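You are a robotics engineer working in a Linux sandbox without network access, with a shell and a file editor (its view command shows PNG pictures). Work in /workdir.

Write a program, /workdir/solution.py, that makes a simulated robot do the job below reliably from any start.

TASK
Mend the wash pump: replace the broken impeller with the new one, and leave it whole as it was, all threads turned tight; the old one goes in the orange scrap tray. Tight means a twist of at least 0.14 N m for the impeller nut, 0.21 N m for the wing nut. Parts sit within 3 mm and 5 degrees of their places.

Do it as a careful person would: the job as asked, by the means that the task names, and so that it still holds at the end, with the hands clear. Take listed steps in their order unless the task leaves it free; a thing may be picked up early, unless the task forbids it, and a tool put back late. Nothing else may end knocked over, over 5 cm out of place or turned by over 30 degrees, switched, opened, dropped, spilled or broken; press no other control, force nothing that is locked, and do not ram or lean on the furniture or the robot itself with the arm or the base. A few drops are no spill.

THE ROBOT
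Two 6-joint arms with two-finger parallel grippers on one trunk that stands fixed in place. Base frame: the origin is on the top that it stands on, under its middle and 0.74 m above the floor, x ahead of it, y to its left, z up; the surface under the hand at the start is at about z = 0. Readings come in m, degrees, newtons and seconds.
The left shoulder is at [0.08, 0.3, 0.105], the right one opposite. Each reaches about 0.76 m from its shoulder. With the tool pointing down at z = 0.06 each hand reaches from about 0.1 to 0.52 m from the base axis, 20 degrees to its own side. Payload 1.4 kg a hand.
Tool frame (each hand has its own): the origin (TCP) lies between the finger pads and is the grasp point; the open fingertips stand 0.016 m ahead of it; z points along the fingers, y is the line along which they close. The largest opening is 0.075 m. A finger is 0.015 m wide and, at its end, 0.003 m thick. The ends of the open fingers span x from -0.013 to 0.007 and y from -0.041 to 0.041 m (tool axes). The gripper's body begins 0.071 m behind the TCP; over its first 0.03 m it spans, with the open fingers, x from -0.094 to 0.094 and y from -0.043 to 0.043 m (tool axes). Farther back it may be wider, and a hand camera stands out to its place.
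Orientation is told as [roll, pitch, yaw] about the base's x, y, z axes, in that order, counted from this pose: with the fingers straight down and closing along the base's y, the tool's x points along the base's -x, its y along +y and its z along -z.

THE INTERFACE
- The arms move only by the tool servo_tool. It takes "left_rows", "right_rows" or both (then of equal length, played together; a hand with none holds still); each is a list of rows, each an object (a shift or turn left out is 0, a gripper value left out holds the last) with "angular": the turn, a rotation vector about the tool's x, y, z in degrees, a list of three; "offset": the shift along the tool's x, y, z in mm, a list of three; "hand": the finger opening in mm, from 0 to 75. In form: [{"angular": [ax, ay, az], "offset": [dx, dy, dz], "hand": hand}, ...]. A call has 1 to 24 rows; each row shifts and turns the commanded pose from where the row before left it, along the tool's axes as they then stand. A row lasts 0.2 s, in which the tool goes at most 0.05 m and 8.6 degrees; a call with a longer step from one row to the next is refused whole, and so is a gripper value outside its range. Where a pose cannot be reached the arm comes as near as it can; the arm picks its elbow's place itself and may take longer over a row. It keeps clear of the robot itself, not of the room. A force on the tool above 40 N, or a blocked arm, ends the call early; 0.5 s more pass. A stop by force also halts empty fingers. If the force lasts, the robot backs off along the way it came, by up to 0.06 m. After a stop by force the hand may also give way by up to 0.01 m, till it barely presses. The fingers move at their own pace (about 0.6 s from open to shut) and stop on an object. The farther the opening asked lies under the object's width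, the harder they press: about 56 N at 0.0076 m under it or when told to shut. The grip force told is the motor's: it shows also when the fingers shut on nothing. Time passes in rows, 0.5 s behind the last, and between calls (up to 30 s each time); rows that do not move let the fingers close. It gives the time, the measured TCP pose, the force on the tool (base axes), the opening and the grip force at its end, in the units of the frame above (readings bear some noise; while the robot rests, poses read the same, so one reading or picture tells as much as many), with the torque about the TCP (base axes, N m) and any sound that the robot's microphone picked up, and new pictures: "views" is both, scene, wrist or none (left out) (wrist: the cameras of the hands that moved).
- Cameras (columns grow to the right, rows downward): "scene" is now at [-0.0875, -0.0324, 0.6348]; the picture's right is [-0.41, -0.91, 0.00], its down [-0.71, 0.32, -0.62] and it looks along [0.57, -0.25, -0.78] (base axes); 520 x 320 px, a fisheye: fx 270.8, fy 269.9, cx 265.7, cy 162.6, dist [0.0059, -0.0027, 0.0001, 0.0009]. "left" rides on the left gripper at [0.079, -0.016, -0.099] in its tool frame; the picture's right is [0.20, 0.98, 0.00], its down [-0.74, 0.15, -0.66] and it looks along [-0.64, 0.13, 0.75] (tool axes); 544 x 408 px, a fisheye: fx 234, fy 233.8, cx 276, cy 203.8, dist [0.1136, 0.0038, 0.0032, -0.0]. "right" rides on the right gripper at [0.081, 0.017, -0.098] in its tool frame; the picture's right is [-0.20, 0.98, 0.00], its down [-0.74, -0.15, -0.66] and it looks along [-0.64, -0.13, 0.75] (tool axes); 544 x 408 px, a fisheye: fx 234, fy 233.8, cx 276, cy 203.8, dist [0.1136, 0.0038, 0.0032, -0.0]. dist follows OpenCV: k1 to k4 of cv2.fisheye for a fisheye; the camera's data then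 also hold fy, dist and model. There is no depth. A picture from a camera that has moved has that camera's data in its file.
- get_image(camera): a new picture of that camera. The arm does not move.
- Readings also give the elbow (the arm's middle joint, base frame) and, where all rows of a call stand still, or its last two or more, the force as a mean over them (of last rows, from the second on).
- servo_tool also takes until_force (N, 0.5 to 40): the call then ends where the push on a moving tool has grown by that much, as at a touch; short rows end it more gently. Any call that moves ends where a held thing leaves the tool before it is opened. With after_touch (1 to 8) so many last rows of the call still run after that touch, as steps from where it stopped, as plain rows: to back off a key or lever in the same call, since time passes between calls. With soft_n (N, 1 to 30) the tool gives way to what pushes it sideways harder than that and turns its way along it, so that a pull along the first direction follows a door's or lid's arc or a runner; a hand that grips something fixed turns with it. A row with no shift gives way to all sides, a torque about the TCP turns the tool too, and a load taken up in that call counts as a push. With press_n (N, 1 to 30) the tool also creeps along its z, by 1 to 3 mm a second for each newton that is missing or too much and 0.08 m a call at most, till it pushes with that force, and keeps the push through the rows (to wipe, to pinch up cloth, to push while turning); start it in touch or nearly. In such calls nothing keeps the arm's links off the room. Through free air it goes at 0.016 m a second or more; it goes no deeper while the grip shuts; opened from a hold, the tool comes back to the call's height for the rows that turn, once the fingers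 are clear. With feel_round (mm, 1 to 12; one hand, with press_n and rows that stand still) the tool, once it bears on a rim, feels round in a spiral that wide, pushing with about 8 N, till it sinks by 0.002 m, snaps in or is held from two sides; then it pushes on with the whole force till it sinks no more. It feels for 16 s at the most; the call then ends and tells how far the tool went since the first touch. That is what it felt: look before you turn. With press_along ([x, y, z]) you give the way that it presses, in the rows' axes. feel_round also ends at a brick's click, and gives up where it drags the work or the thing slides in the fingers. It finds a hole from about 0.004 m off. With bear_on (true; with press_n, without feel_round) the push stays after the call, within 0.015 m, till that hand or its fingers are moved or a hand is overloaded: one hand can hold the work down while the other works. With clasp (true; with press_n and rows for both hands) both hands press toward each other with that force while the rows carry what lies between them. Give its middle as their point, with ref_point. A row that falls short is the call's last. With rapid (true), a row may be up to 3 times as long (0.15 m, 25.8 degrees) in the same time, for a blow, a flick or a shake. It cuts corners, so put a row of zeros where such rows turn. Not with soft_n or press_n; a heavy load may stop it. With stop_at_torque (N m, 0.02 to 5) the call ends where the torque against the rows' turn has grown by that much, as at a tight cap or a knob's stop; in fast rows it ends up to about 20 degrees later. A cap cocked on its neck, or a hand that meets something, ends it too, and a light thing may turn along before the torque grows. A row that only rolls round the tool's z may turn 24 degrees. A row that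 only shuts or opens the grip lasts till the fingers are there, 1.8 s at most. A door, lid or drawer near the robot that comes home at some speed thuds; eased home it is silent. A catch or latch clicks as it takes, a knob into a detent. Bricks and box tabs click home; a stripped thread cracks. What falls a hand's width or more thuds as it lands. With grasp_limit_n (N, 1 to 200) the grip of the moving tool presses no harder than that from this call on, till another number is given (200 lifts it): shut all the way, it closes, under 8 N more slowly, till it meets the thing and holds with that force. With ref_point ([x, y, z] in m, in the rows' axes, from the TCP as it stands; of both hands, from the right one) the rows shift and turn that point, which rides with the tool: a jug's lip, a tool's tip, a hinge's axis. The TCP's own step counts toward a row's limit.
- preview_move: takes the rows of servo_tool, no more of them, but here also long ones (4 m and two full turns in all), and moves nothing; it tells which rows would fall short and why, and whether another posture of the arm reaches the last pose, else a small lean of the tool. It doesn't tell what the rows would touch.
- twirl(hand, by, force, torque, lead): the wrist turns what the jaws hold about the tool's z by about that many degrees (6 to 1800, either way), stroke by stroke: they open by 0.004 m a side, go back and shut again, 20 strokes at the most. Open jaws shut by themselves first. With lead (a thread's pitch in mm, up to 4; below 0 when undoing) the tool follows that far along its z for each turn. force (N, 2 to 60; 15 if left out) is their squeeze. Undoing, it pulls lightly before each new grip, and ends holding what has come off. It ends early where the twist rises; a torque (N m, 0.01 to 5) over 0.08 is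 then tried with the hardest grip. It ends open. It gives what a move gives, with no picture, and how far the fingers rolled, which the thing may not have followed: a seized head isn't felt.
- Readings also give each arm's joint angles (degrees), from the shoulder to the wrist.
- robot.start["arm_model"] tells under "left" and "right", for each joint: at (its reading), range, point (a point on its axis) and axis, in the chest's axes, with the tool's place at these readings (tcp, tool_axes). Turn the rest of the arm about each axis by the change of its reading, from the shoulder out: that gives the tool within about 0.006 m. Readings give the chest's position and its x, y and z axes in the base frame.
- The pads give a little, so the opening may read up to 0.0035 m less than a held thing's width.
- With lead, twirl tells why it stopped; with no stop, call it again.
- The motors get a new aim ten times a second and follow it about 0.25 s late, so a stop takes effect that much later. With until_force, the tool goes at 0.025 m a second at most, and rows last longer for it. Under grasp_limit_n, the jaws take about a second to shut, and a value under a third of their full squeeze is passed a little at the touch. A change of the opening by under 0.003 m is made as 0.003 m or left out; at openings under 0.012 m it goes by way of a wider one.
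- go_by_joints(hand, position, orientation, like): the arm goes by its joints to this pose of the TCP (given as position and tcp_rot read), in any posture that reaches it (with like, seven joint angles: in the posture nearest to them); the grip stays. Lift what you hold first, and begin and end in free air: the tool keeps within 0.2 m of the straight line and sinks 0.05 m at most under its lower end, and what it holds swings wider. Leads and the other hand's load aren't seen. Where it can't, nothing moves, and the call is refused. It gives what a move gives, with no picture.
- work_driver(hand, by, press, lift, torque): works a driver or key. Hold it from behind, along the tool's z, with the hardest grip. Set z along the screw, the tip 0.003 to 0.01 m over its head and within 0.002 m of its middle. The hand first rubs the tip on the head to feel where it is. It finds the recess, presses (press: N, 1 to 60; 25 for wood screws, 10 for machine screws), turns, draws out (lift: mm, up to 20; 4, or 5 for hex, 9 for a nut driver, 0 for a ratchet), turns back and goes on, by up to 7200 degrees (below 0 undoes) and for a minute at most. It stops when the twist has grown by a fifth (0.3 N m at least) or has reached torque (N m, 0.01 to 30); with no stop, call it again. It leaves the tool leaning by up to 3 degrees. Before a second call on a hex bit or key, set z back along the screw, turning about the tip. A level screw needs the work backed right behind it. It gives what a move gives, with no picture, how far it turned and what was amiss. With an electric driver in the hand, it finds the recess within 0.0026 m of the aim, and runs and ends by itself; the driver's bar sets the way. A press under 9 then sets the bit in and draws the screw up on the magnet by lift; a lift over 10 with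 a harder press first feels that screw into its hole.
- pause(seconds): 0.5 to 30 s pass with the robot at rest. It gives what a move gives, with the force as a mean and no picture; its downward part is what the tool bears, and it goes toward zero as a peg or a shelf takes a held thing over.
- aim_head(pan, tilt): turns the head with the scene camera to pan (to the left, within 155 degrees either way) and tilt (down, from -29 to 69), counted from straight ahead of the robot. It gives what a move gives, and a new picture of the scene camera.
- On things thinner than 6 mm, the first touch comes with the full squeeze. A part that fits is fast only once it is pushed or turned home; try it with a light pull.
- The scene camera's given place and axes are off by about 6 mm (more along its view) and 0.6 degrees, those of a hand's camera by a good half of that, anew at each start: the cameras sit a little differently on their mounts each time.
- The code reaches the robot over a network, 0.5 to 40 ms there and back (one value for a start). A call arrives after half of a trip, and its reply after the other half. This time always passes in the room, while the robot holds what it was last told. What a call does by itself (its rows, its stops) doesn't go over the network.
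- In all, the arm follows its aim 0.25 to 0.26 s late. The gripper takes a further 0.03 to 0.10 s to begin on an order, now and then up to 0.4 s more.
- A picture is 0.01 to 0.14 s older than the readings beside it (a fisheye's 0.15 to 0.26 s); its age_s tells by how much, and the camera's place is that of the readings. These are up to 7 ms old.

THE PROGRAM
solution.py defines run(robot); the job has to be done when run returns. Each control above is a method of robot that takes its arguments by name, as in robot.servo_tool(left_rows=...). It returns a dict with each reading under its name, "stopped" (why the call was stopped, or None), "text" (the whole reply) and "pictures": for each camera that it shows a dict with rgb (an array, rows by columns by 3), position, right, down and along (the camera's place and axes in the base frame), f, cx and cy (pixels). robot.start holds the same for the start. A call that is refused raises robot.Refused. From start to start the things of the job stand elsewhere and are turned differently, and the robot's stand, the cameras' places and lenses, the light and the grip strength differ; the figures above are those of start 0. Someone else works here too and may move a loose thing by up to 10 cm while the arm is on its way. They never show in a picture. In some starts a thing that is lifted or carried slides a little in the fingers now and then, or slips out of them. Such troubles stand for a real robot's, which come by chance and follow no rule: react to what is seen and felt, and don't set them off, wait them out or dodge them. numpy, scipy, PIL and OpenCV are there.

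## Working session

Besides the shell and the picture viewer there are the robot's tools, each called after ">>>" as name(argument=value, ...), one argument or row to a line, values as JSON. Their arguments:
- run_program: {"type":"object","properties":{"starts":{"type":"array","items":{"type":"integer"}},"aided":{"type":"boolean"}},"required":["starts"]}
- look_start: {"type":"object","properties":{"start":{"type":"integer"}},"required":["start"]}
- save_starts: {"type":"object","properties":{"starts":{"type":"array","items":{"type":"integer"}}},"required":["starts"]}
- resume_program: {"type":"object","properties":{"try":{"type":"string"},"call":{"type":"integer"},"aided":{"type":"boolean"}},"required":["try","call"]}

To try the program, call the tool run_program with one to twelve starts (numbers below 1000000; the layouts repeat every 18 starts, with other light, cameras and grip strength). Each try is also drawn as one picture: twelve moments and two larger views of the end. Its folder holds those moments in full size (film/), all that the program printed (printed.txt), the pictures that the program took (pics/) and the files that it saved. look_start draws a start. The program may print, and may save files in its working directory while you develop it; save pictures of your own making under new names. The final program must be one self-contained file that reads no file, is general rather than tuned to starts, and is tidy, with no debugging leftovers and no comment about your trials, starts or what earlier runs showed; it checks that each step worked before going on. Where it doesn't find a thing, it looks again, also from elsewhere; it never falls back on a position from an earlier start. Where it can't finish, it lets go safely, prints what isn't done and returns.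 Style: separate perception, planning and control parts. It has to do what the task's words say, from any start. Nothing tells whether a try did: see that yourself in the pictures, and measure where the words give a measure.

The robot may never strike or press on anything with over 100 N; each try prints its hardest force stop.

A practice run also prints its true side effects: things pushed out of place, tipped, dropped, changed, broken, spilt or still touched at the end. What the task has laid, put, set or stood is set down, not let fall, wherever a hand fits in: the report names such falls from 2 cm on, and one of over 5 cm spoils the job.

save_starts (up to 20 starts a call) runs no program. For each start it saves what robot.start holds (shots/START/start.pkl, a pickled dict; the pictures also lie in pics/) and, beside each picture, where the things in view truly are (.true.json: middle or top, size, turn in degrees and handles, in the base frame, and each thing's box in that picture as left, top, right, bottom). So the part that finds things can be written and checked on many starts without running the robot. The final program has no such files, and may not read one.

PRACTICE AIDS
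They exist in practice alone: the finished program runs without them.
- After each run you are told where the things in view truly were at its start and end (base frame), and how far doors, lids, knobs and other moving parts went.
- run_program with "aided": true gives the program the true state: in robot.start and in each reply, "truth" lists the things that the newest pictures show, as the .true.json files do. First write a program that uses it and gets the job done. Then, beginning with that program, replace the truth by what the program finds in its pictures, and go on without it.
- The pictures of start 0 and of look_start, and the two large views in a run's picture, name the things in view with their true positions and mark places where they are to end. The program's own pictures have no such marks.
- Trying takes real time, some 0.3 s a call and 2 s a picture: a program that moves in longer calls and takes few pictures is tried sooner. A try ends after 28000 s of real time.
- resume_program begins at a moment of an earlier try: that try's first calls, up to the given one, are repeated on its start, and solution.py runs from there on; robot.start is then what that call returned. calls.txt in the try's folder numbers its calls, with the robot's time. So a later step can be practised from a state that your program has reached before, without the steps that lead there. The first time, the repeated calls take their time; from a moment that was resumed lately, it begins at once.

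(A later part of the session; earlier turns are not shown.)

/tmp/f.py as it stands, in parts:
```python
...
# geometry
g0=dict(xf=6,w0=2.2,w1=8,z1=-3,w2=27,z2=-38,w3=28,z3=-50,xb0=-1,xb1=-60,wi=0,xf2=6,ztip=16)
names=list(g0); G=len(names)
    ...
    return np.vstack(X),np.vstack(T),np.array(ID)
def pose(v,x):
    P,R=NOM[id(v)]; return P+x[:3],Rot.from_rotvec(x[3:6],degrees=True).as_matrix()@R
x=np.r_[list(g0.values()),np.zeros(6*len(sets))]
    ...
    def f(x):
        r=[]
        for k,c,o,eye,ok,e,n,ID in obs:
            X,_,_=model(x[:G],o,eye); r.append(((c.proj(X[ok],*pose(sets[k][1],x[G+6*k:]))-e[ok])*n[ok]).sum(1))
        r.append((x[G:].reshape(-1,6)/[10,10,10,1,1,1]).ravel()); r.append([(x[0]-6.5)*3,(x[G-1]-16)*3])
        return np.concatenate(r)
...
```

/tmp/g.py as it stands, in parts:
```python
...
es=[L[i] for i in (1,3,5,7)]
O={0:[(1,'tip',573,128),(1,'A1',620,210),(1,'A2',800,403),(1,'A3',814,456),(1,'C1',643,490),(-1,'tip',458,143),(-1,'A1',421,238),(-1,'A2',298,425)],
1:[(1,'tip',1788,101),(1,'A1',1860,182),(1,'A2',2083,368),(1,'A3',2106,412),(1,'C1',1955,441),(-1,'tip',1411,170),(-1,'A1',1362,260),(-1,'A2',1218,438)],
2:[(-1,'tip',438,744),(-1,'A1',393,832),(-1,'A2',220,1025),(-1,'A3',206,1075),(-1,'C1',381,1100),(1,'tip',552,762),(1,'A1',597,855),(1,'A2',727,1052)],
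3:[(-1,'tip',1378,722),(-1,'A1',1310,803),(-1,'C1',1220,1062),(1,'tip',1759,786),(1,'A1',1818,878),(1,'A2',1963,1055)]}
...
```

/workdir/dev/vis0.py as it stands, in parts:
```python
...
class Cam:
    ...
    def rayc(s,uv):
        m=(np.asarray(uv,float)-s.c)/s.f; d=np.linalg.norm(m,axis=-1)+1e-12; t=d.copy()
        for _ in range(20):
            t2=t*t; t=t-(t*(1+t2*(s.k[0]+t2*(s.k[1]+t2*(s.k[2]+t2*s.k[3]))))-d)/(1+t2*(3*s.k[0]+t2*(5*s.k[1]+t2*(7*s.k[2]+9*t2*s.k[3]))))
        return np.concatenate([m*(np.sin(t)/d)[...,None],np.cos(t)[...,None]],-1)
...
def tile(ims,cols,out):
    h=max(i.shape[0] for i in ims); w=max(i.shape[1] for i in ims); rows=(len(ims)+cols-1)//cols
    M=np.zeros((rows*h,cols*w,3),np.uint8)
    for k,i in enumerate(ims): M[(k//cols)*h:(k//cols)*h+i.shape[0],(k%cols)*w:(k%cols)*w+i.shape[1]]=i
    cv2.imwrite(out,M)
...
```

```bash
cd /workdir; cat >> /tmp/g.py <<'E'
print()
for ks in ((0,1),(2,3)):
  for s,n,u,v in O[ks[1]]:
    A=[];B=[]
    for k in ks:
        e=es[k]; c=Cam(e['pic']); p=(c.p-e['p']*1000)@e['R']; R=e['R'].T@c.R
        u,v=[(a[2],a[3]) for a in O[k] if a[0]==s and a[1]==n][0]
        d=R@c.rayc([110+((u%1080)+.5)/3-.5,130+((v%630)+.5)/3-.5]); p=p-[0,s*e['open']*500,0]
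        M=np.eye(3)-np.outer(d,d); A.append(M);B.append(M@p)
    P=np.linalg.solve(sum(A),sum(B)); print(ks,s,n,P,np.linalg.norm(A[0]@P-B[0]).round(2))
for e in es: print(e['open'],{k:v for k,v in e['pic'].items() if k in('f','fy','cx','cy','dist')})
E
python3 /tmp/g.py | tail -21
```

```text
 -1.03 -0.72  0.2   3.38  0.67  0.5   0.5  -0.99  0.41 -4.31  0.15 -0.61 -0.11 -0.88 -1.1  -0.16 -1.67 -0.05  2.18  2.01 -0.93  1.23 -0.42  1.51  0.44  1.86  0.79 -1.12
 -0.28 -1.28 -0.77  2.71  0.09 -0.23  0.64  2.64  0.28  0.31 -0.22  0.07  0.46 -2.38 -0.19  1.11 -0.07  0.01]

(0, 1) 1 tip [ 1.03  5.18 16.66] 0.54
(0, 1) 1 A1 [  1.56  10.95 -11.03] 0.27
(0, 1) 1 A2 [  2.22  28.32 -53.46] 0.17
(0, 1) 1 A3 [  2.45  27.9  -60.67] 0.15
(0, 1) 1 C1 [  4.39   7.49 -62.04] 0.73
(0, 1) -1 tip [ 1.48  2.26 16.08] 0.34
(0, 1) -1 A1 [-1.53 -4.38 -6.99] 0.04
(0, 1) -1 A2 [  2.14 -18.19 -47.15] 0.05
(2, 3) -1 tip [ 6.09 -3.2  15.94] 0.05
(2, 3) -1 A1 [  5.14  -8.66 -10.53] 0.3
(2, 3) -1 C1 [  8.26  -4.95 -60.55] 0.06
(2, 3) 1 tip [ 5.05 -0.32 18.1 ] 0.07
(2, 3) 1 A1 [ 4.14  6.53 -7.55] 0.04
(2, 3) 1 A2 [  4.62  21.82 -45.79] 0.6
0.0202 {'f': 234.0, 'cx': 276.0, 'cy': 203.8, 'fy': 233.8, 'dist': array([ 0.11,  0.  ,  0.  , -0.  ])}
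0.0749 {'f': 234.0, 'cx': 276.0, 'cy': 203.8, 'fy': 233.8, 'dist': array([ 0.11,  0.  ,  0.  , -0.  ])}
0.0202 {'f': 234.0, 'cx': 276.0, 'cy': 203.8, 'fy': 233.8, 'dist': array([ 0.11,  0.  ,  0.  , -0.  ])}
0.0749 {'f': 234.0, 'cx': 276.0, 'cy': 203.8, 'fy': 233.8, 'dist': array([ 0.11,  0.  ,  0.  , -0.  ])}
```

```bash
cd /workdir; python3 - <<'E'
s=open('/tmp/f.py').read()
a=s.index("g0=dict("); b=s.index("def pose(v,x)")
s=s[:a]+'''g0=dict(xf=5,ztip=16,wi=0,xb0=-3,xb1=-55,nw0=2,nw1=7.5,nz1=-11,nw2=25,nz2=-53,fw0=2,fw1=7,fz1=-7,fw2=22,fz2=-46,xtip=4,xf2=5,wtip=1)
names=list(g0); G=len(names)
def model(g,o,eye):
    d=dict(zip(names,g)); X=[];T=[];ID=[]
    xf=lambda z:d['xf']+(d['xf2']-d['xf'])*(16-z)/66
    for s in (-1,1):
        k='n' if s*eye[1]>0 else 'f'
        z1,z2=d[k+'z1'],{'n':-50,'f':-44}[k]
        segs=[((xf(14),d[k+'w0'],14),(xf(z1),d[k+'w1'],z1),10),((xf(z1),d[k+'w1'],z1),(xf(z2),d[k+'w2'],z2),16)]
        if s*eye[1]<o-3: segs.append(((d['xb0'],d['wi'],8),(d['xb1'],d['wi'],-35),20))
        elif s*eye[1]>o+3: segs.append(((xf(14),d['wi'],14),(xf(-40),d['wi'],-40),20))
        segs.append(((d['xtip'],d['wtip']-.2,d['ztip']),(d['xtip'],d['wtip']+.2,d['ztip']),2))
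        for k,(a,b,n) in enumerate(segs):
            a=np.array(a);b=np.array(b); t=np.linspace(.1,.9,n)[:,None]; P=a+(b-a)*t; P[:,1]=s*(P[:,1]+o); X.append(P)
            tt=(b-a)*[1,s,1]; T.append(np.tile(tt/np.linalg.norm(tt),(n,1))); ID+= [k+(5 if n==2 else 0)]*n
    return np.vstack(X),np.vstack(T),np.array(ID)
'''+s[b:]
s=s.replace("r.append([(x[0]-6.5)*3,(x[G-1]-16)*3])","r.append([(x[1]-16)*10,(x[G-1]-1)*10,(x[0]-x[15]-1)*2]); r.append((x[:G]-list(g0.values()))/20)")
s=s.replace("[10,10,10,1,1,1]","[10,10,10,.6,.6,.6]")
open('/tmp/f.py','w').write(s)
E
time python3 /tmp/f.py | tail -15
```

```text
{'xf': 5.67, 'ztip': 16.01, 'wi': 0.3, 'xb0': -10.54, 'xb1': -49.26, 'nw0': 2.91, 'nw1': 7.25, 'nz1': -11.07, 'nw2': 23.3, 'nz2': -53.0, 'fw0': 3.56, 'fw1': 7.58, 'fz1': -9.13, 'fw2': 22.16, 'fz2': -46.0, 'xtip': 5.61, 'xf2': 4.99, 'wtip': 1.0} 0.23449755918720505
{'xf': 5.38, 'ztip': 16.0, 'wi': 0.8, 'xb0': -18.68, 'xb1': -41.58, 'nw0': 3.05, 'nw1': 7.35, 'nz1': -12.65, 'nw2': 22.33, 'nz2': -53.0, 'fw0': 2.69, 'fw1': 7.49, 'fz1': -11.6, 'fw2': 21.44, 'fz2': -46.0, 'xtip': 4.53, 'xf2': 5.55, 'wtip': 1.0} 0.12534869348740624
{'xf': 5.31, 'ztip': 16.0, 'wi': 0.89, 'xb0': -18.45, 'xb1': -43.07, 'nw0': 3.04, 'nw1': 7.33, 'nz1': -12.75, 'nw2': 22.2, 'nz2': -53.0, 'fw0': 2.68, 'fw1': 7.57, 'fz1': -11.89, 'fw2': 21.29, 'fz2': -46.0, 'xtip': 4.43, 'xf2': 5.63, 'wtip': 1.0} 0.10568144273404421
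{'xf': 5.26, 'ztip': 16.0, 'wi': 0.91, 'xb0': -18.41, 'xb1': -43.35, 'nw0': 3.04, 'nw1': 7.33, 'nz1': -12.77, 'nw2': 22.12, 'nz2': -53.0, 'fw0': 2.68, 'fw1': 7.59, 'fz1': -11.98, 'fw2': 21.27, 'fz2': -46.0, 'xtip': 4.38, 'xf2': 5.64, 'wtip': 1.0} 0.10453601333399101
{'xf': 5.26, 'ztip': 16.0, 'wi': 0.96, 'xb0': -18.56, 'xb1': -43.44, 'nw0': 3.02, 'nw1': 7.32, 'nz1': -12.89, 'nw2': 22.06, 'nz2': -53.0, 'fw0': 2.71, 'fw1': 7.58, 'fz1': -12.08, 'fw2': 21.16, 'fz2': -46.0, 'xtip': 4.37, 'xf2': 5.73, 'wtip': 1.0} 0.09145133409661356
{'xf': 5.28, 'ztip': 16.0, 'wi': 0.93, 'xb0': -18.43, 'xb1': -43.31, 'nw0': 3.01, 'nw1': 7.32, 'nz1': -12.88, 'nw2': 22.07, 'nz2': -53.0, 'fw0': 2.69, 'fw1': 7.6, 'fz1': -12.07, 'fw2': 21.19, 'fz2': -46.0, 'xtip': 4.37, 'xf2': 5.73, 'wtip': 1.0} 0.09385060664653612
{'xf': 5.39, 'ztip': 16.0, 'wi': 0.92, 'xb0': -18.37, 'xb1': -43.1, 'nw0': 2.99, 'nw1': 7.33, 'nz1': -12.95, 'nw2': 22.08, 'nz2': -53.0, 'fw0': 2.66, 'fw1': 7.6, 'fz1': -12.15, 'fw2': 21.19, 'fz2': -46.0, 'xtip': 4.46, 'xf2': 5.8, 'wtip': 1.0} 0.08293227841842922
{'xf': 5.35, 'ztip': 16.0, 'wi': 0.92, 'xb0': -18.36, 'xb1': -43.21, 'nw0': 3.01, 'nw1': 7.33, 'nz1': -12.94, 'nw2': 22.05, 'nz2': -53.0, 'fw0': 2.69, 'fw1': 7.59, 'fz1': -12.14, 'fw2': 21.18, 'fz2': -46.0, 'xtip': 4.41, 'xf2': 5.8, 'wtip': 1.0} 0.08187540939305261
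{'xf': 5.39, 'ztip': 16.0, 'wi': 0.92, 'xb0': -18.19, 'xb1': -43.17, 'nw0': 3.02, 'nw1': 7.32, 'nz1': -12.95, 'nw2': 22.03, 'nz2': -53.0, 'fw0': 2.69, 'fw1': 7.62, 'fz1': -12.18, 'fw2': 21.21, 'fz2': -46.0, 'xtip': 4.47, 'xf2': 5.86, 'wtip': 1.0} 0.08132369198776862
[[-3.61 -3.08 -6.06 -0.66 -0.1  -0.2 ]
 [ 4.22  4.   -4.2   1.11 -0.09  0.43]
 [-3.8  -4.52 -3.4  -0.79  0.03 -0.2 ]
 [-0.26  5.32 -2.48  0.61  0.1   0.06]
 [ 4.32 -5.07 -2.07 -0.8  -0.13 -0.07]
 [-0.15  2.32 -2.77  0.25  0.15  0.22]]
real	0m13.978s
user	0m18.456s
sys	0m0.096s
```

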